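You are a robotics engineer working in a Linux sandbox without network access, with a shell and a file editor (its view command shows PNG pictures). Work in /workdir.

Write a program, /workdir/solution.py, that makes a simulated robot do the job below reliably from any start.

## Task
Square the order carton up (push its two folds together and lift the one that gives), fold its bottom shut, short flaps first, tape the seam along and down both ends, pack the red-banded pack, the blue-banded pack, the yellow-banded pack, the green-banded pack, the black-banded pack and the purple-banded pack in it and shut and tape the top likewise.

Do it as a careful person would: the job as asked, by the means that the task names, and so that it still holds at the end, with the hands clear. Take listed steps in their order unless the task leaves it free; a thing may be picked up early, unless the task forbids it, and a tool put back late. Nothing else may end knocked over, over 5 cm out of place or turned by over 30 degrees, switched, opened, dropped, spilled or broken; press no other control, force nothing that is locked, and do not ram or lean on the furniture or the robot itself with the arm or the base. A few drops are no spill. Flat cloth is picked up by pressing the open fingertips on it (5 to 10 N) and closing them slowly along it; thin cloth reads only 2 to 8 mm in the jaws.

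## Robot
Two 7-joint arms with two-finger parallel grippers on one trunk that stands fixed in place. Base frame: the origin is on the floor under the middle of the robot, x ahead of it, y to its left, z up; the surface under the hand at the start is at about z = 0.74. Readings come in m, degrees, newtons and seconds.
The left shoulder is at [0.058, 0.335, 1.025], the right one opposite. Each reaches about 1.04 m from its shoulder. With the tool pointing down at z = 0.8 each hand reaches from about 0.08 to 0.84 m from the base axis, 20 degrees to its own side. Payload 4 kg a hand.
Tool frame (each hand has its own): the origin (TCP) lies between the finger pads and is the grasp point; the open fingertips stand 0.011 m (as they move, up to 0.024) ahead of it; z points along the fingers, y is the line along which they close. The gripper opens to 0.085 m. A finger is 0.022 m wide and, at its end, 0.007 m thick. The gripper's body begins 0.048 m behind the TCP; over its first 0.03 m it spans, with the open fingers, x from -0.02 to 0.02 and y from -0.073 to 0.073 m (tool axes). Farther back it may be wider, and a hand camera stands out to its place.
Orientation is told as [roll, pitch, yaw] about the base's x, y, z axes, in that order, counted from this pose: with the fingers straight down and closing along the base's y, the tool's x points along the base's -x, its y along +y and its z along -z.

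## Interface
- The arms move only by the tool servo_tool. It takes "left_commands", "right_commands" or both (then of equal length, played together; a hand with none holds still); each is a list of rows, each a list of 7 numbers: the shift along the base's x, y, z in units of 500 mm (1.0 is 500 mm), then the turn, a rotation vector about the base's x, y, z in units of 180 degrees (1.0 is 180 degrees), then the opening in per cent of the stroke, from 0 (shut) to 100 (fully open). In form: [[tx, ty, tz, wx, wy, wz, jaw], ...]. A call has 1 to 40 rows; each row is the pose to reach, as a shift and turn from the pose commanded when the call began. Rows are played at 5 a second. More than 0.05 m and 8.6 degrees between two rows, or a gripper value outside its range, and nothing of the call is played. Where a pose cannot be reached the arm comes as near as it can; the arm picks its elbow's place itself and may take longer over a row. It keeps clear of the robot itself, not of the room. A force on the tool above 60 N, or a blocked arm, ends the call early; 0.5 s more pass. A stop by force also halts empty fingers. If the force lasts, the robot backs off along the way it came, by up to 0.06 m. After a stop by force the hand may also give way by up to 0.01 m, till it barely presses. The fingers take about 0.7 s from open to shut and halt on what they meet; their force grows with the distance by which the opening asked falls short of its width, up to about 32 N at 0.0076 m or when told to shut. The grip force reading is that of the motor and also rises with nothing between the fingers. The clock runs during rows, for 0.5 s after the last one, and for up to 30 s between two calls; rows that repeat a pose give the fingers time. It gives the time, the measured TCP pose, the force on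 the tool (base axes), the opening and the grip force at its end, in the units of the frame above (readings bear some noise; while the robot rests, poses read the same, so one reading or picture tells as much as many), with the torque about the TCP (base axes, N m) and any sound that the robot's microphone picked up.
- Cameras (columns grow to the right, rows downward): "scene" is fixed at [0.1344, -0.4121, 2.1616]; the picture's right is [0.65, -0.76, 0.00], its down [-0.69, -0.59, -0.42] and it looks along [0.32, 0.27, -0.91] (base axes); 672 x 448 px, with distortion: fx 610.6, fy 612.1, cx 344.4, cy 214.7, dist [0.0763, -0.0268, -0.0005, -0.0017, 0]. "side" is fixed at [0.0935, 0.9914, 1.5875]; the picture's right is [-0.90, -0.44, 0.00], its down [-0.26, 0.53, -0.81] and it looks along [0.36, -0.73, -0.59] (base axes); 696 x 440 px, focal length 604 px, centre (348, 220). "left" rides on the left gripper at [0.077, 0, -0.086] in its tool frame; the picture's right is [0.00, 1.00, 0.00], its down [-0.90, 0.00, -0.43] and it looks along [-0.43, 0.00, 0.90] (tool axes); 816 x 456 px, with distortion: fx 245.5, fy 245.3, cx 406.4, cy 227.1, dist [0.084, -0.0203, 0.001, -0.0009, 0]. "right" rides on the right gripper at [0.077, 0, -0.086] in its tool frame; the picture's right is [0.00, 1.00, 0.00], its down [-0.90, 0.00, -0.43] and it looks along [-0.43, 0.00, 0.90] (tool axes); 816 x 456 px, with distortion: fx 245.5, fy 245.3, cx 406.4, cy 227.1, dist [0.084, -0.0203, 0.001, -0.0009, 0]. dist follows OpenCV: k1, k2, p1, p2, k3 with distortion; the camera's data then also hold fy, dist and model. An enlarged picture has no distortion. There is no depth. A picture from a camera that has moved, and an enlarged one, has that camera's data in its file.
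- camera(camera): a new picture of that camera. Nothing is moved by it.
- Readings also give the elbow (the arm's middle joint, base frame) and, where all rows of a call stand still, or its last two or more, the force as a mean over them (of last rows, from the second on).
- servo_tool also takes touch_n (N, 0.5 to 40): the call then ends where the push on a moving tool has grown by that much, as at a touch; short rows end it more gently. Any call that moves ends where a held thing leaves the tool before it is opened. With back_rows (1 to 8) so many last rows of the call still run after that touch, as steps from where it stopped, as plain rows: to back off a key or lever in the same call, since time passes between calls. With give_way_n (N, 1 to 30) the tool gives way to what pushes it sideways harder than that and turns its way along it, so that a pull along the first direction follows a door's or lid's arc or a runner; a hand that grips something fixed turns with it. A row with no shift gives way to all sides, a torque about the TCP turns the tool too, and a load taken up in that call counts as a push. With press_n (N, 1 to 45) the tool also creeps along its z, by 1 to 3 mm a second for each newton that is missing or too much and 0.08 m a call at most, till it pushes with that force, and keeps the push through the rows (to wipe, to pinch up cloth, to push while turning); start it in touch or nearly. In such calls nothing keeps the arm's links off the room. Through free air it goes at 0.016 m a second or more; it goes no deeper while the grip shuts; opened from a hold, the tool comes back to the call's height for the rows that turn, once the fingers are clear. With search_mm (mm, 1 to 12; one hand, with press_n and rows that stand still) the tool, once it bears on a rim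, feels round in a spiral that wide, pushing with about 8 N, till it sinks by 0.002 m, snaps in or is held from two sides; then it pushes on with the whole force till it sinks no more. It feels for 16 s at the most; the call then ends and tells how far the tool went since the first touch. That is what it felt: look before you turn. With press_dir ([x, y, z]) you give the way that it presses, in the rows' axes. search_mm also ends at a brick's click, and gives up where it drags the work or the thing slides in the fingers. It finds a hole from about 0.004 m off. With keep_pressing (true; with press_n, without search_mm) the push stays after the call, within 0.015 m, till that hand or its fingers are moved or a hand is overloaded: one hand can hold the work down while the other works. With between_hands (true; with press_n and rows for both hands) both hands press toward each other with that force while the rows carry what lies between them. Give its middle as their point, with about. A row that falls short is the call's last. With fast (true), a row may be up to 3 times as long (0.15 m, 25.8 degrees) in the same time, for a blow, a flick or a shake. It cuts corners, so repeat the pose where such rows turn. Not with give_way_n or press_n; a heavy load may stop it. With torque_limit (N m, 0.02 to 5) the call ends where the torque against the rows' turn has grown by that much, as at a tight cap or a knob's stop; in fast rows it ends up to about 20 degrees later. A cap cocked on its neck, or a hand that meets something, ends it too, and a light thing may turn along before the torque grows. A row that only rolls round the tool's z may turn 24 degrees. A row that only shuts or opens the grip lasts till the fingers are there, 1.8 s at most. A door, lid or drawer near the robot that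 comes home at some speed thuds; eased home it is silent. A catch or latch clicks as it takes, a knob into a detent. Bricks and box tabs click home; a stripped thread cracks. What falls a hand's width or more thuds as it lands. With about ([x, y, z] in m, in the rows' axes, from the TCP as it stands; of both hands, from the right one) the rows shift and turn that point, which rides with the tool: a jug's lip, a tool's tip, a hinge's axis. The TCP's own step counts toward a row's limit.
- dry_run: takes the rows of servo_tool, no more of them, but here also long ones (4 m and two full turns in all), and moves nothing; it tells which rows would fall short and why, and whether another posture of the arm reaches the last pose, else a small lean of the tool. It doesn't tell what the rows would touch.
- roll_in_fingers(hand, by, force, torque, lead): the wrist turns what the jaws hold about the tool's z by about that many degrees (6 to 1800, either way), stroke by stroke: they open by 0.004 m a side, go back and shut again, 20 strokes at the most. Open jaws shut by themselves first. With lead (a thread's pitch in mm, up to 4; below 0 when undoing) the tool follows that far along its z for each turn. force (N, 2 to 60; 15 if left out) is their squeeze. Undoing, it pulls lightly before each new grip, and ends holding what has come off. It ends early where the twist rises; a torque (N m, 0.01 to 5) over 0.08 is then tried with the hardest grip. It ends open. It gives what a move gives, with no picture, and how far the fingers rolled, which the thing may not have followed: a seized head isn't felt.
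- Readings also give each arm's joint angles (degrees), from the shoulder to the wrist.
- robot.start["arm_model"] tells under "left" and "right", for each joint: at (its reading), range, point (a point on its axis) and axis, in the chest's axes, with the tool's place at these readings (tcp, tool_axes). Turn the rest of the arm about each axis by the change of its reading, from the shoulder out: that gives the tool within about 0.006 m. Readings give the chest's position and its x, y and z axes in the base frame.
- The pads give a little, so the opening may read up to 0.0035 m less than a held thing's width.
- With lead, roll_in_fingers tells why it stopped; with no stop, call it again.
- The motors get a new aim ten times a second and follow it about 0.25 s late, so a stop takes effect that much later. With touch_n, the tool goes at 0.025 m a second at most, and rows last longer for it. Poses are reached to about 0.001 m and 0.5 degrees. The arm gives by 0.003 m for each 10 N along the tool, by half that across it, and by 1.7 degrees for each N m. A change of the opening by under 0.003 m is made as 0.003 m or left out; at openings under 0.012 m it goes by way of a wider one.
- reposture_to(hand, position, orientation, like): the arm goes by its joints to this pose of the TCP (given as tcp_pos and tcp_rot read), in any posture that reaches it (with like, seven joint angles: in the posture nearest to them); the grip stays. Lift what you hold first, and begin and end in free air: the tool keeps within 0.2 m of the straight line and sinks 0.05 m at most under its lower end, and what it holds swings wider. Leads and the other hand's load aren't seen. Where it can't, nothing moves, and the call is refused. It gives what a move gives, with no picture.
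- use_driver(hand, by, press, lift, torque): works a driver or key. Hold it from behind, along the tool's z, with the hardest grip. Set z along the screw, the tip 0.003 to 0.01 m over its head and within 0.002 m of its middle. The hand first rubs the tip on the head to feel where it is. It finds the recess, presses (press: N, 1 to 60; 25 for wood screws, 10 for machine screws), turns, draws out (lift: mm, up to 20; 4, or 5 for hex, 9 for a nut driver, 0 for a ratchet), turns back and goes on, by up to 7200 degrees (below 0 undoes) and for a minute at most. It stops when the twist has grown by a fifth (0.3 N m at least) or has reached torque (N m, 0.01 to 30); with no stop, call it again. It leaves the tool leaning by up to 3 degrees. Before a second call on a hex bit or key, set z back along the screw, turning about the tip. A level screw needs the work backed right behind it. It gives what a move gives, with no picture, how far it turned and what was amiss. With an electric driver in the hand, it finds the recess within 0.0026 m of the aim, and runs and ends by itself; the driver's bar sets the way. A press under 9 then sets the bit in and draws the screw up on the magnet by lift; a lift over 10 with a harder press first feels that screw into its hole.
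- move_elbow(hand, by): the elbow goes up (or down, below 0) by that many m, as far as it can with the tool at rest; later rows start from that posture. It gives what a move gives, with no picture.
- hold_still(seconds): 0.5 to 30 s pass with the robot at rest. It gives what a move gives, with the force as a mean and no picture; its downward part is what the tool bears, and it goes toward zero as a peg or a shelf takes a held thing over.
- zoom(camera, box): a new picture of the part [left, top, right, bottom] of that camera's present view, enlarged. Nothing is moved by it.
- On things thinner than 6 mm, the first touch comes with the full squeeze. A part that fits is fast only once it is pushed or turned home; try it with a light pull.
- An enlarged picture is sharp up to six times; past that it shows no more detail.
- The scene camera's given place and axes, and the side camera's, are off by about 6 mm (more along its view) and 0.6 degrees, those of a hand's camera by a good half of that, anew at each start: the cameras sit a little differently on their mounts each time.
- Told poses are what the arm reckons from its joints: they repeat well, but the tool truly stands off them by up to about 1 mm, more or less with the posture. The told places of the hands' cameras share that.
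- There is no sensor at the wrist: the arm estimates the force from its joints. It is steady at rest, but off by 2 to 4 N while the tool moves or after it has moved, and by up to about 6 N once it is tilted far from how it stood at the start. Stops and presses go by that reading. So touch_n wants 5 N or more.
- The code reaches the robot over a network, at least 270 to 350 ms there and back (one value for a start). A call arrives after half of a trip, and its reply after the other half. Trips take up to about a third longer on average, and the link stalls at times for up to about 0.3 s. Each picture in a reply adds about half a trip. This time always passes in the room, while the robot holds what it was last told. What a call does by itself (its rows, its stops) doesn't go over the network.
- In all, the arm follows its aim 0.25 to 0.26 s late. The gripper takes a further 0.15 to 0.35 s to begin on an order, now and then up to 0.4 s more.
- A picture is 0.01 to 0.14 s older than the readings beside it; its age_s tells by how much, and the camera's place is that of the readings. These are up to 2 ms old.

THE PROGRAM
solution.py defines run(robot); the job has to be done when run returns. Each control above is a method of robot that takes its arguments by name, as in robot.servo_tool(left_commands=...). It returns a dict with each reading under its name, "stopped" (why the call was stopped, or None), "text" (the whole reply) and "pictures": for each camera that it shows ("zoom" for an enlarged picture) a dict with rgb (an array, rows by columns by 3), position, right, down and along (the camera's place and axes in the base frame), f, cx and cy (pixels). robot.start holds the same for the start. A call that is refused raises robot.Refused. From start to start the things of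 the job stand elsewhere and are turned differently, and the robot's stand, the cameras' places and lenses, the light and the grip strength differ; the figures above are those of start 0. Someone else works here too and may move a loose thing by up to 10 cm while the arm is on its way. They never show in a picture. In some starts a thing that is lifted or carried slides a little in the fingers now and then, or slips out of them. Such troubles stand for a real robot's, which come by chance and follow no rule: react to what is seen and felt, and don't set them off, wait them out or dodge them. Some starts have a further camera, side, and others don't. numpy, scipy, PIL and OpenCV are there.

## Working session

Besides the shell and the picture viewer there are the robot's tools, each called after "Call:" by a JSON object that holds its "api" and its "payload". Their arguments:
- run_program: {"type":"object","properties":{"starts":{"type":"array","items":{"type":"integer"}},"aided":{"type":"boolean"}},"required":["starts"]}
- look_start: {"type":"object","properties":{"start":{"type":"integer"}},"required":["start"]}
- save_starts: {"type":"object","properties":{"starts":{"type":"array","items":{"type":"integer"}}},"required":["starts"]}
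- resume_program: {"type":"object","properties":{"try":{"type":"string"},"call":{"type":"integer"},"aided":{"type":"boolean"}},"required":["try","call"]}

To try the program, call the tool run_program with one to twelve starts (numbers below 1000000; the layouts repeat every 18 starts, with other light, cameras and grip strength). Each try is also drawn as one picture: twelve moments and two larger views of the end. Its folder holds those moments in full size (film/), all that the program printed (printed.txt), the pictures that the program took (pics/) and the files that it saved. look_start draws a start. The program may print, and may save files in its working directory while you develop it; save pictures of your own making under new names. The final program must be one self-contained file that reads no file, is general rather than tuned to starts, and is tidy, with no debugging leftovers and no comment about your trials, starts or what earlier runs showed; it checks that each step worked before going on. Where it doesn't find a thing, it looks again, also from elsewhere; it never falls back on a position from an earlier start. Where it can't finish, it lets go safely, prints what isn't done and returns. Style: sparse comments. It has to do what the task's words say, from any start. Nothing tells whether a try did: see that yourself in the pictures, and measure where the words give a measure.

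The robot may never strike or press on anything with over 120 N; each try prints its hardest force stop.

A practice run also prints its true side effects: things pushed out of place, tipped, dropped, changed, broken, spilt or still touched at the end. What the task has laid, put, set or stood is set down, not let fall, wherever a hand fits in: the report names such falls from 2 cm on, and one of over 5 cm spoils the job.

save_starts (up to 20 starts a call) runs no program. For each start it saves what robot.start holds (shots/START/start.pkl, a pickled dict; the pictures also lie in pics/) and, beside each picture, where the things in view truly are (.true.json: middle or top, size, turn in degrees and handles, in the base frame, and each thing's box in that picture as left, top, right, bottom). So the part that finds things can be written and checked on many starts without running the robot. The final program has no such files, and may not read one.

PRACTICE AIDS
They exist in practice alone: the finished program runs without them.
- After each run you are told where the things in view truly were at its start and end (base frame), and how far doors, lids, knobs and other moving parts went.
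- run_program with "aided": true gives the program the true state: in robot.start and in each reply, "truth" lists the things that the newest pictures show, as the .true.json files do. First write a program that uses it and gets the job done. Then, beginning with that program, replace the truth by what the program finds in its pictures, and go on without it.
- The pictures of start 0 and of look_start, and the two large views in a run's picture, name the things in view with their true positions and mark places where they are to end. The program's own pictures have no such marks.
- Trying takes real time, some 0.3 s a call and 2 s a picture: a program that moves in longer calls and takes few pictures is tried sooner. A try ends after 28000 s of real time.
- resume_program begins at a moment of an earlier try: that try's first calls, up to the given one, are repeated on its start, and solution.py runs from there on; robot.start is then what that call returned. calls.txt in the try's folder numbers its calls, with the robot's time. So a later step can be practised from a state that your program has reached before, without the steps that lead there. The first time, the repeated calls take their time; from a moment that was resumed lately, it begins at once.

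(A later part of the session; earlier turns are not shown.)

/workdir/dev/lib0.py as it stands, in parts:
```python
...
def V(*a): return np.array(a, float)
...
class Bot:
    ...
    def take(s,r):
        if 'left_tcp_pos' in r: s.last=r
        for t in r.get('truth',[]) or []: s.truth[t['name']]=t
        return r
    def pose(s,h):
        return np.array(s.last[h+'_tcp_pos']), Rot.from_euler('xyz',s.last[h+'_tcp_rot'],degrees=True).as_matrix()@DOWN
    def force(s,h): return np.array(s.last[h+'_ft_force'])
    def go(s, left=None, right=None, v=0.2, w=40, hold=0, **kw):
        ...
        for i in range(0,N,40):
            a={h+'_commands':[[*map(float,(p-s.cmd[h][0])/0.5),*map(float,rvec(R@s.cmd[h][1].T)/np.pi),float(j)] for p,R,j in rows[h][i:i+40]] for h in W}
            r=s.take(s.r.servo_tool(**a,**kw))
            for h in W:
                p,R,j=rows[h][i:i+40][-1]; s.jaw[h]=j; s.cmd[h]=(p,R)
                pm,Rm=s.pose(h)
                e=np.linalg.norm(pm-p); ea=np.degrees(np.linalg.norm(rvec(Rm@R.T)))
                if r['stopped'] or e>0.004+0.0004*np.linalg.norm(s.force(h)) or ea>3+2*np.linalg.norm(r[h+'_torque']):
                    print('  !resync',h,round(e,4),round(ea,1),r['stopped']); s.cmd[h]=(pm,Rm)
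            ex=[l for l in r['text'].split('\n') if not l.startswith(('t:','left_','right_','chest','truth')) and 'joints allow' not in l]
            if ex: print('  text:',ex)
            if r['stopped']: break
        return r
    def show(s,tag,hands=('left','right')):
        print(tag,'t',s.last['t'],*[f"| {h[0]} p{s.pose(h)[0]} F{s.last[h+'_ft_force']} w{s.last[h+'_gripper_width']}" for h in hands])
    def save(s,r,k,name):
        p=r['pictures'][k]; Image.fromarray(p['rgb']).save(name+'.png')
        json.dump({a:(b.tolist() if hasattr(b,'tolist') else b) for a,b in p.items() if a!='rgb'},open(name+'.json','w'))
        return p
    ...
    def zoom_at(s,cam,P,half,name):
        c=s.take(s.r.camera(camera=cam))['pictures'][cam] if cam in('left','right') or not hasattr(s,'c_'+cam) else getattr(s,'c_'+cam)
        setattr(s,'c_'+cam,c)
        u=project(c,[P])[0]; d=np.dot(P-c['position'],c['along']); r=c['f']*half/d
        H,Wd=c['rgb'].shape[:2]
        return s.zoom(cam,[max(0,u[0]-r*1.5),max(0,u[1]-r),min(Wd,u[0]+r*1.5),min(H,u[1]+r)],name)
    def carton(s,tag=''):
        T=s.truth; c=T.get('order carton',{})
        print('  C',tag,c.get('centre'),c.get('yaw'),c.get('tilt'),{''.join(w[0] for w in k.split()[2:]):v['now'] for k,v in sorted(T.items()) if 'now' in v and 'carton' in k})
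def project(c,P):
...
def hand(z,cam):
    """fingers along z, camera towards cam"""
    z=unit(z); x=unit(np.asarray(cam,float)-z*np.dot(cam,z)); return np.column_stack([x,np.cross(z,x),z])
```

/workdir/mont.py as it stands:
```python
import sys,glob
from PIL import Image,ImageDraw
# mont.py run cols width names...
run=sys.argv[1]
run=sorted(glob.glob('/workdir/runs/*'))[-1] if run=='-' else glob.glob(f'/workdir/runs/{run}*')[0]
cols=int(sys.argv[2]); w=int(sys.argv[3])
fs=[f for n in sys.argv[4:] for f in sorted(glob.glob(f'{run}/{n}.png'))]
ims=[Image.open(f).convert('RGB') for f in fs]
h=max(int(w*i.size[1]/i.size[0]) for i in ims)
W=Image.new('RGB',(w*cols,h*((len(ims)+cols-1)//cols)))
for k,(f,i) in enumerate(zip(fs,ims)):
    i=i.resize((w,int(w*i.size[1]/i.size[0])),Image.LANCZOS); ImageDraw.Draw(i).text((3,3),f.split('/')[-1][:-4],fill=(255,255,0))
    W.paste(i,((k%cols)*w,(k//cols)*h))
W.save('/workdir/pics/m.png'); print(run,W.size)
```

View /workdir/pics/m.png

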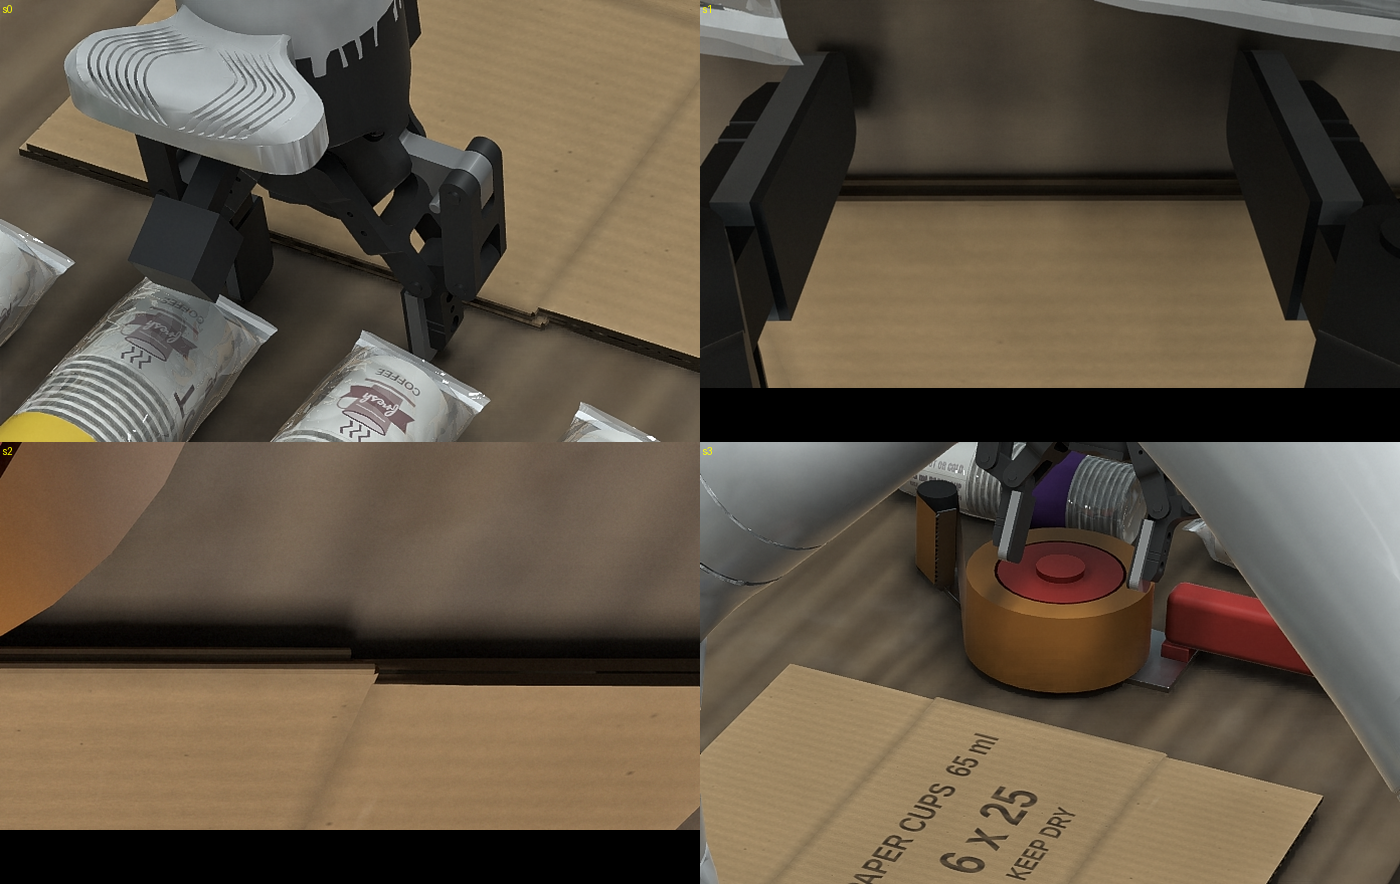

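```bash
cd /workdir; cat >> dev/lib0.py <<'E'
def tip(jaw): return 0.0245-0.05715*(1-np.sqrt(1-((jaw*0.000425-0.005)/0.05715)**2))
def at(P,R,jaw,x=0,y=0,z=0):
    """TCP pose putting the fingertip point (x,y,tip+z) at P"""
    return (P-R@V(x,y,tip(jaw)+z),R,jaw)
def look(s,tag='',cam='scene',name=None):
    r=s.take(s.r.camera(camera=cam))
    if name: s.save(r,cam,name)
    s.carton(tag)
Bot.look=look
E
./mk <<'E'
def run(robot):
    b=Bot(robot)
    RL=hand(V(0,-0.1,-1),Y); RR=hand(V(0,0.25,-1),-Y)
    b.go(left=at(V(0.595,0.135,0.7435),RL,80,-0.011),right=at(V(0.595,-0.275,0.82),RR,80,-0.011))
    b.go(right=at(V(0.595,-0.274,0.747),RR,80,-0.011)); b.show('down')
    r=b.go(right=at(V(0.595,-0.255,0.747),RR,80,-0.011),touch_n=6); b.show('touch'); print(r['pictures'].keys(), len(r['truth'])); b.look()
    p0=b.cmd['right'][0]+RR@V(-0.011,0,tip(80)); print(p0)
    H=V(0.595,-0.09+0.004,0.742)
    for a in (8,15,25,40,60):
        R=hand(V(0,np.sin(np.radians(14+a*0.5)),-np.cos(np.radians(14+a*0.5))),-Y)
        f=H+0.18*V(0,-np.cos(np.radians(a)),np.sin(np.radians(a)))
        b.go(right=at(f+0.001*Y,R,80,-0.011,0,-0.004-a*0.0003),v=0.05); b.show(a); b.look()
    b.zoom_at('side',V(0.595,-0.05,0.82),0.2,'s0')
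E
```

```text
(no output)
```

Call:
{"api": "resume_program", "payload": {"try": "004_start0", "call": 3, "aided": true}}

```text
start 0: the program ran to its end; ended at 29 s after 16 calls; force stops 0; side effects: none; picture: runs/005_start0/film.png
truly, at the start (base frame, m): order carton middle [0.595, 0.02, 0.742], turned -90.0 degrees; red-banded pack middle [0.457, 0.276, 0.765], turned 0.0 degrees; order carton inside top [0.533, 0.02, 0.833], turned -90.0 degrees; blue-banded pack middle [0.542, 0.276, 0.765], turned 0.0 degrees; yellow-banded pack middle [0.627, 0.276, 0.765], turned 0.0 degrees; green-banded pack middle [0.712, 0.276, 0.765], turned 0.0 degrees; black-banded pack middle [0.515, -0.51, 0.765], turned 90.0 degrees; purple-banded pack middle [0.725, -0.51, 0.765], turned 90.0 degrees; order carton back bottom flap middle [0.481, -0.16, 0.752], turned to 0.0 degrees (shut 90.0, open 0.0); order carton back wall middle [0.595, -0.16, 0.752], turned to 178.0 degrees (shut 90.0, open 0.0); red tape gun middle [0.594, -0.374, 0.769], turned 0.0 degrees; order carton left bottom flap middle [0.485, 0.04, 0.749], turned to 0.0 degrees (shut 90.0, open 0.0); order carton left wall middle [0.595, 0.04, 0.749], turned to 2.0 degrees (shut 90.0, open 0.0); order carton front bottom flap middle [0.481, 0.02, 0.742], turned to 0.0 degrees (shut 90.0, open 0.0); order carton back top flap middle [0.709, -0.16, 0.752], turned to 0.0 degrees (shut 90.0, open 0.0); order carton left top flap middle [0.705, 0.04, 0.749], turned to 0.0 degrees (shut 90.0, open 0.0)
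truly, at the end (base frame, m): order carton middle [0.597, 0.028, 0.742], turned -90.0 degrees; red-banded pack middle [0.457, 0.276, 0.765], turned 0.0 degrees; order carton inside top [0.534, 0.028, 0.833], turned -90.0 degrees; blue-banded pack middle [0.542, 0.276, 0.765], turned 0.0 degrees; yellow-banded pack middle [0.627, 0.276, 0.765], turned 0.0 degrees; green-banded pack middle [0.712, 0.276, 0.765], turned 0.0 degrees; black-banded pack middle [0.515, -0.51, 0.765], turned 90.0 degrees; purple-banded pack middle [0.725, -0.51, 0.765], turned 90.0 degrees; order carton left wall middle [0.597, 0.048, 0.749], turned to 2.0 degrees (shut 90.0, open 0.0); order carton back wall middle [0.596, -0.152, 0.752], turned to 178.0 degrees (shut 90.0, open 0.0); order carton left bottom flap middle [0.487, 0.048, 0.749], turned to 0.0 degrees (shut 90.0, open 0.0); order carton left top flap middle [0.707, 0.048, 0.749], turned to 0.0 degrees (shut 90.0, open 0.0); order carton front bottom flap middle [0.483, 0.028, 0.742], turned to 0.0 degrees (shut 90.0, open 0.0); order carton front top flap middle [0.71, 0.028, 0.742], turned to 0.0 degrees (shut 90.0, open 0.0); order carton back bottom flap middle [0.482, -0.152, 0.752], turned to 0.0 degrees (shut 90.0, open 0.0); order carton back top flap middle [0.71, -0.152, 0.752], turned to 0.0 degrees (shut 90.0, open 0.0)
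truly, parts that move: order carton back bottom flap turns from 90 (shut) to 0 (open) degrees: 0 at the start, 0 to 0 on the way, 0 at the end; order carton back wall turns from 90 (shut) to 0 (open) degrees: 178 at the start, 178 to 178 on the way, 178 at the end; order carton left bottom flap turns from 90 (shut) to 0 (open) degrees: 0 at the start, 0 to 0 on the way, 0 at the end; order carton left wall turns from 90 (shut) to 0 (open) degrees: 2 at the start, 2 to 2 on the way, 2 at the end; order carton front bottom flap turns from 90 (shut) to 0 (open) degrees: 0 at the start, 0 to 0 on the way, 0 at the end; order carton back top flap turns from 90 (shut) to 0 (open) degrees: 0 at the start, 0 to 0 on the way, 0 at the end; order carton left top flap turns from 90 (shut) to 0 (open) degrees: 0 at the start, 0 to 0 on the way, 0 at the end; order carton front top flap turns from 90 (shut) to 0 (open) degrees: 0 at the start, 0 to 0 on the way, 0 at the end
down t 14.2 | l p[0.5954 0.1471 0.759 ] F[1.4, 1.8, -2.0] w0.0684 | r p[ 0.5956 -0.2884  0.7604] F[-1.2, 1.7, 0.5] w0.0684
  !resync right 0.0059 0.4 stopped in row 1 (right hand): the force on the tool changed by as much as was asked; the commanded pose now lies on the row's line, as far along as the tool got
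  text: ["stopped in row 1 (right hand): the force on the tool changed by as much as was asked; the commanded pose now lies on the row's line, as far along as the tool got"]
touch t 16.1 | l p[0.5956 0.15   0.7591] F[0.9, 0.5, -0.5] w0.0684 | r p[ 0.5955 -0.2756  0.7603] F[0.0, -0.1, -0.7] w0.0679
dict_keys([]) 16
  C  [0.596, 0.028, 0.742] -90.0 0 {'bbf': 0.0, 'btf': 0.0, 'bw': 178.0, 'fbf': 0.0, 'ftf': 0.0, 'lbf': 0.0, 'ltf': 0.0, 'lw': 2.0}
[ 0.5955 -0.2609  0.7469]
8 t 18.1 | l p[0.5956 0.1498 0.7591] F[0.7, 0.2, -0.6] w0.0684 | r p[ 0.5953 -0.2775  0.7742] F[0.4, 1.7, 0.4] w0.0684
  C  [0.597, 0.028, 0.742] -90.0 0 {'bbf': 0.0, 'btf': 0.0, 'bw': 178.0, 'fbf': 0.0, 'ftf': 0.0, 'lbf': 0.0, 'ltf': 0.0, 'lw': 2.0}
15 t 19.9 | l p[0.5956 0.1498 0.7591] F[0.8, 0.0, -0.7] w0.0684 | r p[ 0.5946 -0.2721  0.7924] F[-0.3, 0.3, -0.3] w0.0684
  C  [0.597, 0.028, 0.742] -90.0 0 {'bbf': 0.0, 'btf': 0.0, 'bw': 178.0, 'fbf': 0.0, 'ftf': 0.0, 'lbf': 0.0, 'ltf': 0.0, 'lw': 2.0}
25 t 21.9 | l p[0.5956 0.1498 0.7591] F[0.8, -0.1, -0.6] w0.0684 | r p[ 0.5949 -0.2601  0.8185] F[0.3, 1.3, -0.8] w0.0679
  C  [0.597, 0.028, 0.742] -90.0 0 {'bbf': 0.0, 'btf': 0.0, 'bw': 178.0, 'fbf': 0.0, 'ftf': 0.0, 'lbf': 0.0, 'ltf': 0.0, 'lw': 2.0}
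40 t 24.4 | l p[0.5956 0.1498 0.7591] F[0.9, -0.2, -0.2] w0.0684 | r p[ 0.5946 -0.2324  0.8522] F[-0.9, 1.0, -0.9] w0.0684
  C  [0.597, 0.028, 0.742] -90.0 0 {'bbf': 0.0, 'btf': 0.0, 'bw': 178.0, 'fbf': 0.0, 'ftf': 0.0, 'lbf': 0.0, 'ltf': 0.0, 'lw': 2.0}
60 t 27.2 | l p[0.5956 0.1498 0.7591] F[0.9, -0.2, -0.3] w0.0684 | r p[ 0.5947 -0.1794  0.8864] F[-0.7, 0.7, 0.5] w0.0679
  C  [0.597, 0.028, 0.742] -90.0 0 {'bbf': 0.0, 'btf': 0.0, 'bw': 178.0, 'fbf': 0.0, 'ftf': 0.0, 'lbf': 0.0, 'ltf': 0.0, 'lw': 2.0}
```

```bash
cd /workdir; python3 - <<'E'
s=open('dev/lib0.py').read()
s=s.replace("""            if ex: print('  text:',ex)
            if r['stopped']: break""","""            ex=[l[:150] for l in ex if l!=r['stopped']]
            if ex: print('  text:',ex)
            if r['stopped']:
                s.cmd={h:s.pose(h) for h in s.cmd}; break""").replace("round(ea,1),r['stopped'])","round(ea,1),(r['stopped'] or '')[:70])")
open('dev/lib0.py','w').write(s)
E
./mk <<'E'
def run(robot):
    b=Bot(robot)
    RL=hand(V(0,-0.1,-1),Y); RR=hand(V(0,0.25,-1),-Y)
    b.go(left=at(V(0.595,0.135,0.7435),RL,80,-0.011),right=at(V(0.595,-0.275,0.82),RR,80,-0.011))
    b.go(right=at(V(0.595,-0.274,0.745),RR,80,-0.011)); b.show('down')
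    for y in np.arange(-0.265,-0.25,0.002):
        b.go(right=at(V(0.595,y,0.745),RR,80,-0.011),v=0.03); b.show(round(y,3))
        if b.force('right')[1]<-7: break
    b.look()
    H=V(0.595,y+0.18,0.742)
    for a in (4,8,15,25,40,60):
        R=hand(V(0,np.sin(np.radians(14+a*0.5)),-np.cos(np.radians(14+a*0.5))),-Y)
        f=H+0.18*V(0,-np.cos(np.radians(a)),np.sin(np.radians(a)))
        b.go(right=at(f,R,80,-0.011,0,-0.004-a*0.0003),v=0.05); b.show(a); b.look()
    b.zoom_at('side',V(0.595,-0.05,0.82),0.2,'s0')
E
```

```text
(no output)
```

Call:
{"api": "resume_program", "payload": {"try": "004_start0", "call": 3, "aided": true}}

```text
start 0: the program ran to its end; ended at 36 s after 24 calls; force stops 0; side effects: order carton left is still touched; order carton right is still touched; picture: runs/006_start0/film.png
truly, at the start (base frame, m): order carton middle [0.595, 0.02, 0.742], turned -90.0 degrees; red-banded pack middle [0.457, 0.276, 0.765], turned 0.0 degrees; order carton inside top [0.533, 0.02, 0.833], turned -90.0 degrees; blue-banded pack middle [0.542, 0.276, 0.765], turned 0.0 degrees; yellow-banded pack middle [0.627, 0.276, 0.765], turned 0.0 degrees; green-banded pack middle [0.712, 0.276, 0.765], turned 0.0 degrees; black-banded pack middle [0.515, -0.51, 0.765], turned 90.0 degrees; purple-banded pack middle [0.725, -0.51, 0.765], turned 90.0 degrees; order carton back bottom flap middle [0.481, -0.16, 0.752], turned to 0.0 degrees (shut 90.0, open 0.0); order carton back wall middle [0.595, -0.16, 0.752], turned to 178.0 degrees (shut 90.0, open 0.0); red tape gun middle [0.594, -0.374, 0.769], turned 0.0 degrees; order carton left bottom flap middle [0.485, 0.04, 0.749], turned to 0.0 degrees (shut 90.0, open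 0.0); order carton left wall middle [0.595, 0.04, 0.749], turned to 2.0 degrees (shut 90.0, open 0.0); order carton front bottom flap middle [0.481, 0.02, 0.742], turned to 0.0 degrees (shut 90.0, open 0.0); order carton back top flap middle [0.709, -0.16, 0.752], turned to 0.0 degrees (shut 90.0, open 0.0); order carton left top flap middle [0.705, 0.04, 0.749], turned to 0.0 degrees (shut 90.0, open 0.0)
truly, at the end (base frame, m): order carton middle [0.597, 0.029, 0.776], turned -90.0 degrees; red-banded pack middle [0.457, 0.276, 0.765], turned 0.0 degrees; order carton inside top [0.534, 0.057, 0.863], turned -90.0 degrees; blue-banded pack middle [0.542, 0.276, 0.765], turned 0.0 degrees; yellow-banded pack middle [0.627, 0.276, 0.765], turned 0.0 degrees; green-banded pack middle [0.712, 0.276, 0.765], turned 0.0 degrees; black-banded pack middle [0.515, -0.51, 0.765], turned 90.0 degrees; purple-banded pack middle [0.725, -0.51, 0.765], turned 90.0 degrees; order carton right wall middle [0.597, -0.137, 0.877], turned to 29.9 degrees (shut 90.0, open 0.0); order carton back wall middle [0.597, -0.091, 0.913], turned to 150.1 degrees (shut 90.0, open 0.0); order carton left wall middle [0.597, 0.075, 0.812], turned to 29.9 degrees (shut 90.0, open 0.0); order carton right bottom flap middle [0.487, -0.137, 0.877], turned to -0.0 degrees (shut 90.0, open 0.0); order carton right top flap middle [0.707, -0.137, 0.877], turned to -0.0 degrees (shut 90.0, open 0.0); order carton back bottom flap middle [0.483, -0.091, 0.913], turned to 0.0 degrees (shut 90.0, open 0.0); order carton left bottom flap middle [0.487, 0.075, 0.812], turned to 0.0 degrees (shut 90.0, open 0.0); order carton left top flap middle [0.706, 0.075, 0.812], turned to 0.0 degrees (shut 90.0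, open 0.0)
truly, parts that move: order carton back bottom flap turns from 90 (shut) to 0 (open) degrees: 0 at the start, 0 to 0 on the way, 0 at the end; order carton back wall turns from 90 (shut) to 0 (open) degrees: 178 at the start, 149.6 to 178 on the way, 150.1 at the end; order carton left bottom flap turns from 90 (shut) to 0 (open) degrees: 0 at the start, 0 to 0 on the way, 0 at the end; order carton left wall turns from 90 (shut) to 0 (open) degrees: 2 at the start, 2 to 30.4 on the way, 29.9 at the end; order carton front bottom flap turns from 90 (shut) to 0 (open) degrees: 0 at the start, 0 to 0 on the way, 0 at the end; order carton back top flap turns from 90 (shut) to 0 (open) degrees: 0 at the start, 0 to 0 on the way, 0 at the end; order carton left top flap turns from 90 (shut) to 0 (open) degrees: 0 at the start, 0 to 0 on the way, 0 at the end; order carton front top flap turns from 90 (shut) to 0 (open) degrees: 0 at the start, 0 to 0 on the way, 0 at the end
 17.6 | l p[0.5955 0.1488 0.7591] F[1.0, 4.0, -2.1] w0.0684 | r p[ 0.5957 -0.2765  0.7589] F[0.3, -4.2, -0.3] w0.0684
-0.259 t 18.7 | l p[0.5956 0.1494 0.7591] F[1.2, 4.7, -1.9] w0.0684 | r p[ 0.5956 -0.2755  0.7588] F[-0.1, -5.1, -0.8] w0.0684
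-0.257 t 19.8 | l p[0.5956 0.1502 0.759 ] F[1.2, 5.3, -1.9] w0.0684 | r p[ 0.5955 -0.275   0.7587] F[-0.3, -6.0, -1.0] w0.0684
-0.255 t 20.9 | l p[0.5956 0.151  0.7593] F[1.1, 6.2, -2.0] w0.0684 | r p[ 0.5959 -0.2739  0.759 ] F[0.3, -6.6, -0.3] w0.0684
-0.253 t 21.9 | l p[0.5959 0.1523 0.759 ] F[1.1, 7.6, -1.7] w0.0684 | r p[ 0.5964 -0.2726  0.7588] F[-0.4, -8.2, -0.5] w0.0684
  C  [0.596, 0.031, 0.742] -90.0 0 {'bbf': 0.0, 'btf': 0.0, 'bw': 178.0, 'fbf': 0.0, 'ftf': 0.0, 'lbf': 0.0, 'ltf': 0.0, 'lw': 2.0}
4 t 23.6 | l p[0.596  0.1532 0.7589] F[1.8, 8.1, -0.8] w0.0684 | r p[ 0.5962 -0.2719  0.7624] F[-1.6, -8.1, -1.7] w0.0684
  C  [0.596, 0.032, 0.743] -90.0 1 {'bbf': 0.0, 'btf': 0.0, 'bw': 178.0, 'fbf': 0.0, 'ftf': 0.0, 'lbf': 0.0, 'ltf': 0.0, 'lw': 2.0}
8 t 25.4 | l p[0.5961 0.1542 0.7592] F[1.8, 9.4, -0.7] w0.0684 | r p[ 0.5963 -0.271   0.7738] F[-0.8, -10.1, -1.4] w0.0684
  C  [0.597, 0.033, 0.746] -90.0 2 {'bbf': 0.0, 'btf': 0.0, 'bw': 178.0, 'fbf': 0.0, 'ftf': 0.0, 'lbf': 0.0, 'ltf': 0.0, 'lw': 2.0}
  !resync right 0.0086 1.1 
15 t 27.3 | l p[0.5961 0.156  0.7592] F[1.7, 11.9, -0.6] w0.0684 | r p[ 0.5964 -0.2685  0.7927] F[-1.5, -10.9, -0.2] w0.0684
  C  [0.597, 0.034, 0.752] -90.0 5 {'bbf': 0.0, 'btf': 0.0, 'bw': 178.0, 'fbf': 0.0, 'ftf': 0.0, 'lbf': 0.0, 'ltf': 0.0, 'lw': 2.0}
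25 t 29.6 | l p[0.597  0.1628 0.759 ] F[1.5, 19.7, 1.0] w0.0684 | r p[ 0.5975 -0.258   0.82  ] F[0.0, -21.8, 3.5] w0.0701
  C  [0.598, 0.042, 0.76] -90.0 9 {'bbf': 0.0, 'btf': 0.0, 'bw': 177.9, 'fbf': 0.0, 'ftf': 0.0, 'lbf': 0.0, 'ltf': 0.0, 'lw': 2.1, 'rbf': -0.0}
40 t 32.0 | l p[0.5971 0.1604 0.7576] F[2.8, 15.0, -0.4] w0.0684 | r p[ 0.5969 -0.2236  0.8549] F[0.1, -14.9, 4.7] w0.0696
  C  [0.599, 0.044, 0.778] -90.0 19 {'bbf': 0.0, 'btf': 0.0, 'bw': 177.5, 'fbf': 0.0, 'ftf': 0.0, 'lbf': 0.0, 'ltf': 0.0, 'lw': 2.5, 'rbf': -0.0, 'rtf': -0.0, 'rw': 2.5}
  !resync right 0.0055 0.5 stopped in row 7 (right hand): the held thing left the tool; the comma
60 t 34.5 | l p[0.5958 0.1476 0.7586] F[2.6, 0.4, 0.5] w0.0684 | r p[ 0.5938 -0.1655  0.8812] F[1.5, 0.7, -1.5] w0.0677
  C  [0.597, 0.028, 0.775] -90.0 18 {'bbf': 0.0, 'btf': 0.0, 'bw': 149.9, 'fbf': 0.0, 'ftf': 0.0, 'lbf': 0.0, 'ltf': 0.0, 'lw': 30.1, 'rbf': -0.0, 'rtf': -0.0, 'rw': 30.1}
```

```bash
cd /workdir; tail -4 runs/006_start0/calls.txt; ./mk <<'E'
def run(robot):
    b=Bot(robot)
    def RR(t): return hand(V(0,np.sin(np.radians(t)),-np.cos(np.radians(t))),-Y)
    H=V(0.595,-0.083,0.742)
    def P(a,r=0.165): return H+r*V(0,-np.cos(np.radians(a)),np.sin(np.radians(a)))
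    b.go(left=at(V(0.595,0.138,0.747),hand(V(0,-0.6,-1),Y),80,-0.011))
    for a in (70,80,90,60):
        b.go(right=at(P(a),RR(50),80,-0.011),v=0.05); b.show(a); b.look()
    b.zoom_at('side',V(0.595,-0.05,0.82),0.2,'s0')
    for a in (90,100,110,90,70):
        b.go(right=at(P(a),RR(50),80,-0.011),v=0.05); b.show(a); b.look()
    for i in range(3):
        b.take(robot.hold_still(seconds=10)); b.look()
    b.zoom_at('side',V(0.595,-0.05,0.82),0.2,'s1')
E
```

```text
24 34.5 s servo_tool
25 34.8 s camera
26 35.4 s camera
27 36.0 s zoom
```

Call:
{"api": "resume_program", "payload": {"try": "006_start0", "call": 24, "aided": true}}

```text
start 0: the program ran to its end; ended at 94 s after 28 calls; force stops 0; side effects: order carton left is still touched; order carton right is still touched; picture: runs/007_start0/film.png
truly, at the start (base frame, m): order carton middle [0.595, 0.02, 0.742], turned -90.0 degrees; red-banded pack middle [0.457, 0.276, 0.765], turned 0.0 degrees; order carton inside top [0.533, 0.02, 0.833], turned -90.0 degrees; blue-banded pack middle [0.542, 0.276, 0.765], turned 0.0 degrees; yellow-banded pack middle [0.627, 0.276, 0.765], turned 0.0 degrees; green-banded pack middle [0.712, 0.276, 0.765], turned 0.0 degrees; black-banded pack middle [0.515, -0.51, 0.765], turned 90.0 degrees; purple-banded pack middle [0.725, -0.51, 0.765], turned 90.0 degrees; order carton back bottom flap middle [0.481, -0.16, 0.752], turned to 0.0 degrees (shut 90.0, open 0.0); order carton back wall middle [0.595, -0.16, 0.752], turned to 178.0 degrees (shut 90.0, open 0.0); red tape gun middle [0.594, -0.374, 0.769], turned 0.0 degrees; order carton left bottom flap middle [0.485, 0.04, 0.749], turned to 0.0 degrees (shut 90.0, open 0.0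); order carton left wall middle [0.595, 0.04, 0.749], turned to 2.0 degrees (shut 90.0, open 0.0); order carton front bottom flap middle [0.481, 0.02, 0.742], turned to 0.0 degrees (shut 90.0, open 0.0); order carton back top flap middle [0.709, -0.16, 0.752], turned to 0.0 degrees (shut 90.0, open 0.0); order carton left top flap middle [0.705, 0.04, 0.749], turned to 0.0 degrees (shut 90.0, open 0.0)
truly, at the end (base frame, m): order carton middle [0.596, 0.056, 0.79], turned -91.0 degrees; red-banded pack middle [0.457, 0.276, 0.765], turned 0.0 degrees; order carton inside top [0.534, 0.097, 0.873], turned -91.0 degrees; blue-banded pack middle [0.541, 0.284, 0.765], turned 3.0 degrees; yellow-banded pack middle [0.626, 0.286, 0.765], turned 3.0 degrees; green-banded pack middle [0.712, 0.276, 0.765], turned 0.0 degrees; black-banded pack middle [0.515, -0.51, 0.765], turned 90.0 degrees; purple-banded pack middle [0.725, -0.51, 0.765], turned 90.0 degrees; order carton right wall middle [0.594, -0.115, 0.894], turned to 10.7 degrees (shut 90.0, open 0.0); order carton back wall middle [0.594, -0.086, 0.902], turned to 169.3 degrees (shut 90.0, open 0.0); order carton left wall middle [0.596, 0.085, 0.799], turned to 10.7 degrees (shut 90.0, open 0.0); order carton right top flap middle [0.704, -0.116, 0.894], turned to -0.0 degrees (shut 90.0, open 0.0); order carton right bottom flap middle [0.484, -0.114, 0.894], turned to -0.1 degrees (shut 90.0, open 0.0); order carton back top flap middle [0.708, -0.087, 0.902], turned to 0.0 degrees (shut 90.0, open 0.0); order carton back bottom flap middle [0.481, -0.085, 0.902], turned to 0.1 degrees (shut 90.0, open 0.0); order carton left top flap middle [0.706, 0.083, 0.799], turned to 0.0 degrees (shut 90.0, open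 0.0)
truly, parts that move: order carton back bottom flap turns from 90 (shut) to 0 (open) degrees: 0 at the start, 0 to 0.1 on the way, 0.1 at the end; order carton back wall turns from 90 (shut) to 0 (open) degrees: 178 at the start, 149.6 to 178 on the way, 169.3 at the end; order carton left bottom flap turns from 90 (shut) to 0 (open) degrees: 0 at the start, 0 to 0 on the way, 0 at the end; order carton left wall turns from 90 (shut) to 0 (open) degrees: 2 at the start, 2 to 30.4 on the way, 10.7 at the end; order carton front bottom flap turns from 90 (shut) to 0 (open) degrees: 0 at the start, 0 to 0.1 on the way, 0.1 at the end; order carton back top flap turns from 90 (shut) to 0 (open) degrees: 0 at the start, 0 to 0 on the way, 0 at the end; order carton left top flap turns from 90 (shut) to 0 (open) degrees: 0 at the start, 0 to 0 on the way, 0 at the end; order carton front top flap turns from 90 (shut) to 0 (open) degrees: 0 at the start, 0 to 0 on the way, -0 at the end
, 'ltf': 0.0, 'lw': 21.8, 'rbf': -0.0, 'rtf': -0.0, 'rw': 21.8}
  !resync right 0.0374 0.4 stopped in row 6 (left hand): the held thing left the tool; the comman
60 t 44.4 | l p[0.5969 0.1583 0.7603] F[1.6, 0.5, -0.8] w0.0684 | r p[ 0.5931 -0.1483  0.892 ] F[0.4, 2.5, -0.7] w0.0677
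  C  [0.597, 0.042, 0.785] -90.0 24 {'bbf': 0.0, 'btf': 0.0, 'bw': 159.8, 'fbf': 0.1, 'ftf': -0.0, 'lbf': 0.0, 'ltf': 0.0, 'lw': 20.2, 'rbf': -0.1, 'rtf': -0.0, 'rw': 20.2}
90 t 48.1 | l p[0.5967 0.1607 0.7606] F[1.7, 4.5, 1.0] w0.0689 | r p[ 0.5952 -0.1053  0.911 ] F[-0.2, -3.1, 0.2] w0.0679
  C  [0.597, 0.054, 0.802] -90.0 33 {'bbf': 0.0, 'btf': 0.0, 'bw': 167.3, 'fbf': 0.1, 'ftf': -0.0, 'lbf': 0.0, 'ltf': 0.0, 'lw': 12.7, 'rbf': -0.1, 'rtf': -0.0, 'rw': 12.7}
  !resync right 0.0171 0.6 
100 t 50.1 | l p[0.5985 0.169  0.7612] F[2.4, 12.8, 0.7] w0.0696 | r p[ 0.5999 -0.0883  0.9149] F[-1.4, -20.1, 12.8] w0.0679
  C  [0.6, 0.066, 0.805] -90.0 35 {'bbf': 0.0, 'btf': 0.0, 'bw': 169.5, 'fbf': 0.1, 'ftf': -0.0, 'lbf': 0.0, 'ltf': 0.0, 'lw': 10.5, 'rbf': -0.1, 'rtf': -0.0, 'rw': 10.5}
110 t 52.5 | l p[0.6046 0.1857 0.7664] F[1.8, 33.4, 10.4] w0.0725 | r p[ 0.6032 -0.0656  0.9096] F[-3.5, -48.9, 31.6] w0.0679
  C  [0.606, 0.091, 0.803] -91.0 34 {'bbf': 0.0, 'btf': 0.0, 'bw': 169.0, 'fbf': 0.1, 'ftf': -0.0, 'lbf': 0.0, 'ltf': 0.0, 'lw': 11.0, 'rbf': -0.1, 'rtf': -0.0, 'rw': 11.0}
  !resync right 0.0145 0.7 
90 t 55.8 | l p[0.6027 0.1653 0.7672] F[6.7, 9.1, 9.5] w0.0708 | r p[ 0.5906 -0.0907  0.9026] F[-1.8, -3.9, 1.7] w0.0677
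  C  [0.6, 0.069, 0.801] -92.0 33 {'bbf': 0.0, 'btf': 0.0, 'bw': 168.9, 'fbf': 0.1, 'ftf': -0.0, 'lbf': 0.0, 'ltf': 0.0, 'lw': 11.2, 'rbf': -0.1, 'rtf': -0.0, 'rw': 11.2}
70 t 58.7 | l p[0.5992 0.1587 0.7653] F[4.4, 2.5, 5.2] w0.0691 | r p[ 0.5942 -0.1574  0.8975] F[-0.2, 1.8, 0.6] w0.0677
  C  [0.597, 0.057, 0.791] -91.0 27 {'bbf': 0.0, 'btf': 0.0, 'bw': 170.1, 'fbf': 0.1, 'ftf': -0.0, 'lbf': 0.0, 'ltf': 0.0, 'lw': 9.9, 'rbf': -0.1, 'rtf': -0.0, 'rw': 9.9}
  C  [0.596, 0.056, 0.79] -91.0 26 {'bbf': 0.0, 'btf': 0.0, 'bw': 169.5, 'fbf': 0.1, 'ftf': -0.0, 'lbf': 0.0, 'ltf': 0.0, 'lw': 10.5, 'rbf': -0.1, 'rtf': -0.0, 'rw': 10.5}
  C  [0.596, 0.056, 0.79] -91.0 26 {'bbf': 0.1, 'btf': 0.0, 'bw': 169.4, 'fbf': 0.1, 'ftf': -0.0, 'lbf': 0.0, 'ltf': 0.0, 'lw': 10.6, 'rbf': -0.1, 'rtf': -0.0, 'rw': 10.6}
  C  [0.596, 0.056, 0.79] -91.0 26 {'bbf': 0.1, 'btf': 0.0, 'bw': 169.3, 'fbf': 0.1, 'ftf': -0.0, 'lbf': 0.0, 'ltf': 0.0, 'lw': 10.7, 'rbf': -0.1, 'rtf': -0.0, 'rw': 10.7}
```

```bash
cd /workdir; python3 mont.py - 2 600 's?'
```

```text
/workdir/runs/007_start0 (1200, 379)
```

View /workdir/pics/m.png

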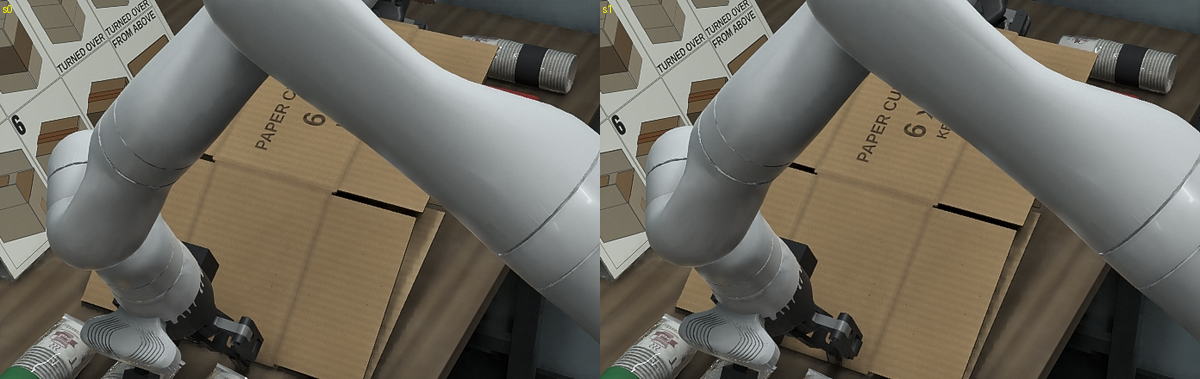

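```bash
cd /workdir; python3 - <<'E'
s=open('dev/lib0.py').read()
s=s.replace("""{''.join(w[0] for w in k.split()[2:]):v['now'] for k,v in sorted(T.items()) if 'now' in v and 'carton' in k})""","""' '.join(''.join(w[0] for w in k.split()[2:])+'=%.0f'%v['now'] for k,v in sorted(T.items()) if 'now' in v and 'carton' in k and abs(v['now'])>0.6))""")
s=s.replace("""print(tag,'t',s.last['t'],*[f"| {h[0]} p{s.pose(h)[0]} F{s.last[h+'_ft_force']} w{s.last[h+'_gripper_width']}" for h in hands])""","""print(tag,*[f"| {h[0]} {np.round(s.pose(h)[0]*1000).astype(int)} F{np.array(s.last[h+'_ft_force'])} w{s.last[h+'_gripper_width']*1000:.0f}" for h in hands])""")
s+='''
def goo(s,**kw):
    for i in range(4):
        r=s.go(**kw)
        if not (r['stopped'] and 'left the tool' in r['stopped']): break
    return r
Bot.goo=goo
def sc(a): return np.sin(np.radians(a)),np.cos(np.radians(a))
'''
open('dev/lib0.py','w').write(s)
E
./mk <<'E'
def run(robot):
    b=Bot(robot)
    def RL(t): s,c=sc(t); return hand(V(0,-s,-c),Y)
    def RR(t): s,c=sc(t); return hand(V(0,s,-c),-Y)
    def L(y,t=0): return at(V(0.595,y,0.743+0.022*sc(t)[0]),RL(t),80,-0.011)
    def R(y,z,t=0): return at(V(0.595,y,z),RR(t),80,-0.011)
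    b.go(left=L(0.135),right=R(-0.275,0.82))
    b.go(right=R(-0.274,0.742)); b.show('down')
    b.go(left=L(0.124),right=R(-0.266,0.742),v=0.03); b.show('sq')
    b.go(left=L(0.122),right=R(-0.264,0.80,-3),v=0.05); b.show('lift'); b.look()
    for d in (0.005,0.01,0.015,0.02):
        b.goo(left=L(0.122-d),right=R(-0.264+d,0.80+d*3,-5),v=0.05); b.show(d); b.look()
    for a in (60,75,90,80,70,60,90,105,95,85,75,105,120,110,100,90,80,70):
        s,c=sc(a); yl=max(0.04,0.10-(a-60)*0.002) if a<76 and b.cmd['left'][0][1]>0.08 else 0.04
        b.goo(left=L(yl,max(0,a-75)),right=R(yl-0.223-0.18*c if a<90 else yl-0.223-0.165*c,0.742+0.165*s),v=0.08); b.show(a); b.look()
        if a==120: b.zoom_at('side',V(0.595,-0.05,0.82),0.2,'s0')
    b.take(robot.hold_still(seconds=10)); b.look()
    b.zoom_at('side',V(0.595,-0.05,0.82),0.2,'s1')
E
```

```text
(no output)
```

Call:
{"api": "resume_program", "payload": {"try": "004_start0", "call": 3, "aided": true}}

```text
start 0: the program ran to its end; ended at 78 s after 54 calls; force stops 0; side effects: none; picture: runs/008_start0/film.png
truly, at the start (base frame, m): order carton middle [0.595, 0.02, 0.742], turned -90.0 degrees; red-banded pack middle [0.457, 0.276, 0.765], turned 0.0 degrees; order carton inside top [0.533, 0.02, 0.833], turned -90.0 degrees; blue-banded pack middle [0.542, 0.276, 0.765], turned 0.0 degrees; yellow-banded pack middle [0.627, 0.276, 0.765], turned 0.0 degrees; green-banded pack middle [0.712, 0.276, 0.765], turned 0.0 degrees; black-banded pack middle [0.515, -0.51, 0.765], turned 90.0 degrees; purple-banded pack middle [0.725, -0.51, 0.765], turned 90.0 degrees; order carton back bottom flap middle [0.481, -0.16, 0.752], turned to 0.0 degrees (shut 90.0, open 0.0); order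 carton back wall middle [0.595, -0.16, 0.752], turned to 178.0 degrees (shut 90.0, open 0.0); red tape gun middle [0.594, -0.374, 0.769], turned 0.0 degrees; order carton left bottom flap middle [0.485, 0.04, 0.749], turned to 0.0 degrees (shut 90.0, open 0.0); order carton left wall middle [0.595, 0.04, 0.749], turned to 2.0 degrees (shut 90.0, open 0.0); order carton front bottom flap middle [0.481, 0.02, 0.742], turned to 0.0 degrees (shut 90.0, open 0.0); order carton back top flap middle [0.709, -0.16, 0.752], turned to 0.0 degrees (shut 90.0, open 0.0); order carton left top flap middle [0.705, 0.04, 0.749], turned to 0.0 degrees (shut 90.0, open 0.0)
truly, at the end (base frame, m): order carton middle [0.594, -0.07, 0.742], turned -90.0 degrees; red-banded pack middle [0.457, 0.276, 0.765], turned 0.0 degrees; order carton inside top [0.532, -0.07, 0.833], turned -90.0 degrees; blue-banded pack middle [0.542, 0.276, 0.765], turned 0.0 degrees; yellow-banded pack middle [0.627, 0.276, 0.765], turned 0.0 degrees; green-banded pack middle [0.712, 0.276, 0.765], turned 0.0 degrees; black-banded pack middle [0.515, -0.51, 0.765], turned 90.0 degrees; purple-banded pack middle [0.725, -0.51, 0.765], turned 90.0 degrees; order carton left wall middle [0.594, -0.05, 0.749], turned to 2.0 degrees (shut 90.0, open 0.0); order carton left top flap middle [0.704, -0.05, 0.749], turned to 0.3 degrees (shut 90.0, open 0.0); order carton left bottom flap middle [0.484, -0.05, 0.749], turned to 0.2 degrees (shut 90.0, open 0.0); order carton back wall middle [0.594, -0.25, 0.752], turned to 178.0 degrees (shut 90.0, open 0.0); order carton front top flap middle [0.708, -0.07, 0.742], turned to 0.0 degrees (shut 90.0, open 0.0); order carton front bottom flap middle [0.48, -0.07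, 0.742], turned to 0.1 degrees (shut 90.0, open 0.0); order carton back top flap middle [0.708, -0.25, 0.752], turned to 0.3 degrees (shut 90.0, open 0.0); order carton back bottom flap middle [0.48, -0.25, 0.752], turned to 0.3 degrees (shut 90.0, open 0.0)
truly, parts that move: order carton back bottom flap turns from 90 (shut) to 0 (open) degrees: 0 at the start, 0 to 0.3 on the way, 0.3 at the end; order carton back wall turns from 90 (shut) to 0 (open) degrees: 178 at the start, 177.9 to 178 on the way, 178 at the end; order carton left bottom flap turns from 90 (shut) to 0 (open) degrees: 0 at the start, 0 to 0.4 on the way, 0.2 at the end; order carton left wall turns from 90 (shut) to 0 (open) degrees: 2 at the start, 2 to 2.1 on the way, 2 at the end; order carton front bottom flap turns from 90 (shut) to 0 (open) degrees: 0 at the start, -0.2 to 0.1 on the way, 0.1 at the end; order carton back top flap turns from 90 (shut) to 0 (open) degrees: 0 at the start, 0 to 0.3 on the way, 0.3 at the end; order carton left top flap turns from 90 (shut) to 0 (open) degrees: 0 at the start, 0 to 0.4 on the way, 0.3 at the end; order carton front top flap turns from 90 (shut) to 0 (open) degrees: 0 at the start, -0.2 to 0 on the way, 0 at the end
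0.594, -0.069, 0.744] -90.0 1 bw=178 lw=2
  text: ['stops so far: 1']
80 | l [595  53 760] F[ 3.2 -1.1 -0.5] w68 | r [ 596 -225  921] F[-0.8  3.4  0. ] w68
  C  [0.594, -0.07, 0.742] -90.0 0 bw=178 lw=2
  text: ['stops so far: 1']
70 | l [595  52 760] F[ 2.4 -0.7  1.4] w68 | r [ 596 -255  915] F[0.5 1.1 0.4] w68
  C  [0.594, -0.07, 0.742] -90.0 0 bw=178 lw=2
  text: ['stops so far: 1']
60 | l [595  52 760] F[ 2.4 -1.   1.5] w68 | r [ 596 -284  902] F[-1.4  1.  -0.7] w68
  C  [0.594, -0.07, 0.742] -90.0 0 bw=178 lw=2
  text: ['stops so far: 1']
90 | l [595  55 762] F[ 2.4  1.4 -3.5] w68 | r [ 595 -194  924] F[-0.9 -0.7 -1.1] w68
  C  [0.594, -0.07, 0.742] -90.0 0 bw=178 lw=2
  text: ['stops so far: 1']
105 | l [595  59 763] F[ 1.7 -1.  -1.2] w68 | r [ 596 -151  918] F[-1.3  0.6  0.7] w68
  C  [0.594, -0.07, 0.742] -90.0 0 bw=178 lw=2
  text: ['stops so far: 1']
95 | l [595  56 763] F[ 1.6 -0.7 -0.7] w68 | r [ 595 -180  924] F[-1.2  2.   0.2] w68
  C  [0.594, -0.07, 0.742] -90.0 0 bw=178 lw=2
  text: ['stops so far: 1']
85 | l [596  55 761] F[ 3.1 -0.2 -1.7] w68 | r [ 595 -210  923] F[0.  1.5 0.2] w68
  C  [0.594, -0.07, 0.742] -90.0 0 bw=178 lw=2
  text: ['stops so far: 1']
75 | l [595  52 760] F[ 2.8 -0.7 -0.8] w68 | r [ 595 -241  919] F[-0.7  1.8  0.4] w68
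  C  [0.594, -0.07, 0.742] -90.0 0 bw=178 lw=2
  text: ['stops so far: 1']
105 | l [595  58 763] F[ 4.3 -0.2 -2.9] w68 | r [ 595 -151  919] F[-0.7 -1.1  0.1] w68
  C  [0.594, -0.07, 0.742] -90.0 0 bw=178 lw=2
  text: ['stops so far: 1']
120 | l [595  61 763] F[ 1.6 -2.1 -1.6] w68 | r [ 596 -111  902] F[0.2 1.5 0.4] w68
  C  [0.594, -0.07, 0.742] -90.0 0 bw=178 lw=2
  text: ['stops so far: 1']
110 | l [596  59 763] F[ 2.6  0.7 -1.3] w68 | r [ 596 -138  914] F[-0.2  0.5 -0.3] w68
  C  [0.594, -0.07, 0.742] -90.0 0 bw=178 lw=2
  text: ['stops so far: 1']
100 | l [596  58 762] F[ 3.6  1.  -1.5] w68 | r [ 596 -165  922] F[ 0.1  0.6 -0.6] w68
  C  [0.594, -0.07, 0.742] -90.0 0 bw=178 lw=2
  text: ['stops so far: 1']
90 | l [596  55 762] F[ 2.4  0.4 -0.8] w68 | r [ 596 -194  924] F[-0.8  2.4  0.4] w68
  C  [0.594, -0.07, 0.742] -90.0 0 bw=178 lw=2
  text: ['stops so far: 1']
80 | l [595  54 760] F[ 1.5 -0.2 -0.8] w68 | r [ 595 -225  922] F[ 0.4  2.3 -1.1] w68
  C  [0.594, -0.07, 0.742] -90.0 0 bw=178 lw=2
  text: ['stops so far: 1']
70 | l [595  52 760] F[ 0.6 -0.7 -1.4] w68 | r [ 596 -255  915] F[-1.4  1.3 -0.6] w68
  C  [0.594, -0.07, 0.742] -90.0 0 bw=178 lw=2
  C  [0.594, -0.07, 0.742] -90.0 0 bw=178 lw=2
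```

```bash
cd /workdir; cat > pr <<'E'
#!/bin/bash
cat $(ls -d /workdir/runs/${1}* | tail -1)/printed.txt
E
chmod +x pr; ./pr | head -36; python3 mont.py - 2 600 's?'
```

```text
down | l [595 145 760] F[ 1.7  1.4 -2. ] w68 | r [ 595 -285  759] F[-1.7  0.4  0.4] w68
sq | l [596 140 760] F[1.8 6.  0.1] w68 | r [ 595 -281  759] F[ 0.2 -4.6  1.8] w68
lift | l [596 137 760] F[ 1.6  5.6 -0.2] w68 | r [ 595 -278  817] F[-0.8 -2.5 -0.6] w68
  C  [0.595, 0.017, 0.757] -90.0 8 bw=178 lw=2
0.005 | l [596 136 760] F[1.3 9.7 1. ] w68 | r [ 596 -276  834] F[-2.6 -9.9  0.1] w68
  C  [0.595, 0.017, 0.762] -90.0 11 bw=178 lw=2
  !resync left 0.0119 0.8 
  !resync right 0.0102 0.8 
0.01 | l [597 135 760] F[ 0.1 13.8  2.8] w68 | r [ 596 -274  849] F[ -1.  -13.    1.1] w68
  C  [0.596, 0.017, 0.766] -90.0 13 bw=178 lw=2
0.015 | l [597 134 760] F[-1.  31.   5.6] w69 | r [ 597 -270  865] F[ -0.4 -26.9   5.1] w68
  C  [0.596, 0.016, 0.77] -90.0 15 bw=178 lw=2
  !resync left 0.0189 1.5 
0.02 | l [598 132 760] F[-0.2 33.5  6.1] w69 | r [ 597 -267  882] F[ -1.3 -29.1   8.1] w68
  C  [0.597, 0.016, 0.775] -90.0 18 bw=178 lw=2
  !resync left 0.0163 2.9 stopped in row 3 (left hand): the arm was blocked; the commanded pose 
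  !resync right 0.0375 5.2 stopped in row 3 (left hand): the arm was blocked; the commanded pose 
  text: ['stops so far: 1']
60 | l [598 127 759] F[ 1.5 -1.7 -0.4] w68 | r [ 599 -261  908] F[ 0.  -0.4 -0.3] w68
  C  [0.597, 0.0, 0.742] -90.0 0 bw=178 lw=2
  text: ['stops so far: 1']
75 | l [596  82 760] F[ 2.8  0.1 -0.5] w68 | r [ 596 -211  919] F[-0.4 -0.4 -0.9] w68
  C  [0.595, -0.039, 0.742] -90.0 0 bw=178 lw=2
  text: ['stops so far: 1']
90 | l [595  55 763] F[ 3.1  0.2 -0.9] w68 | r [ 595 -194  924] F[-1.   1.  -0.5] w68
  C  [0.594, -0.069, 0.744] -90.0 1 bw=178 lw=2
  text: ['stops so far: 1']
80 | l [595  53 760] F[ 3.2 -1.1 -0.5] w68 | r [ 596 -225  921] F[-0.8  3.4  0. ] w68
  C  [0.594, -0.07, 0.742] -90.0 0 bw=178 lw=2
  text: ['stops so far: 1']
70 | l [595  52 760] F[ 2.4 -0.7  1.4] w68 | r [ 596 -255  915] F[0.5 1.1 0.4] w68
  C  [0.594, -0.07, 0.742] -90.0 0 bw=178 lw=2
  text: ['stops so far: 1']
60 | l [595  52 760] F[ 2.4 -1.   1.5] w68 | r [ 596 -284  902] F[-1.4  1.  -0.7] w68
  C  [0.594, -0.07, 0.742] -90.0 0 bw=178 lw=2
  text: ['stops so far: 1']
/workdir/runs/008_start0 (1200, 379)
```

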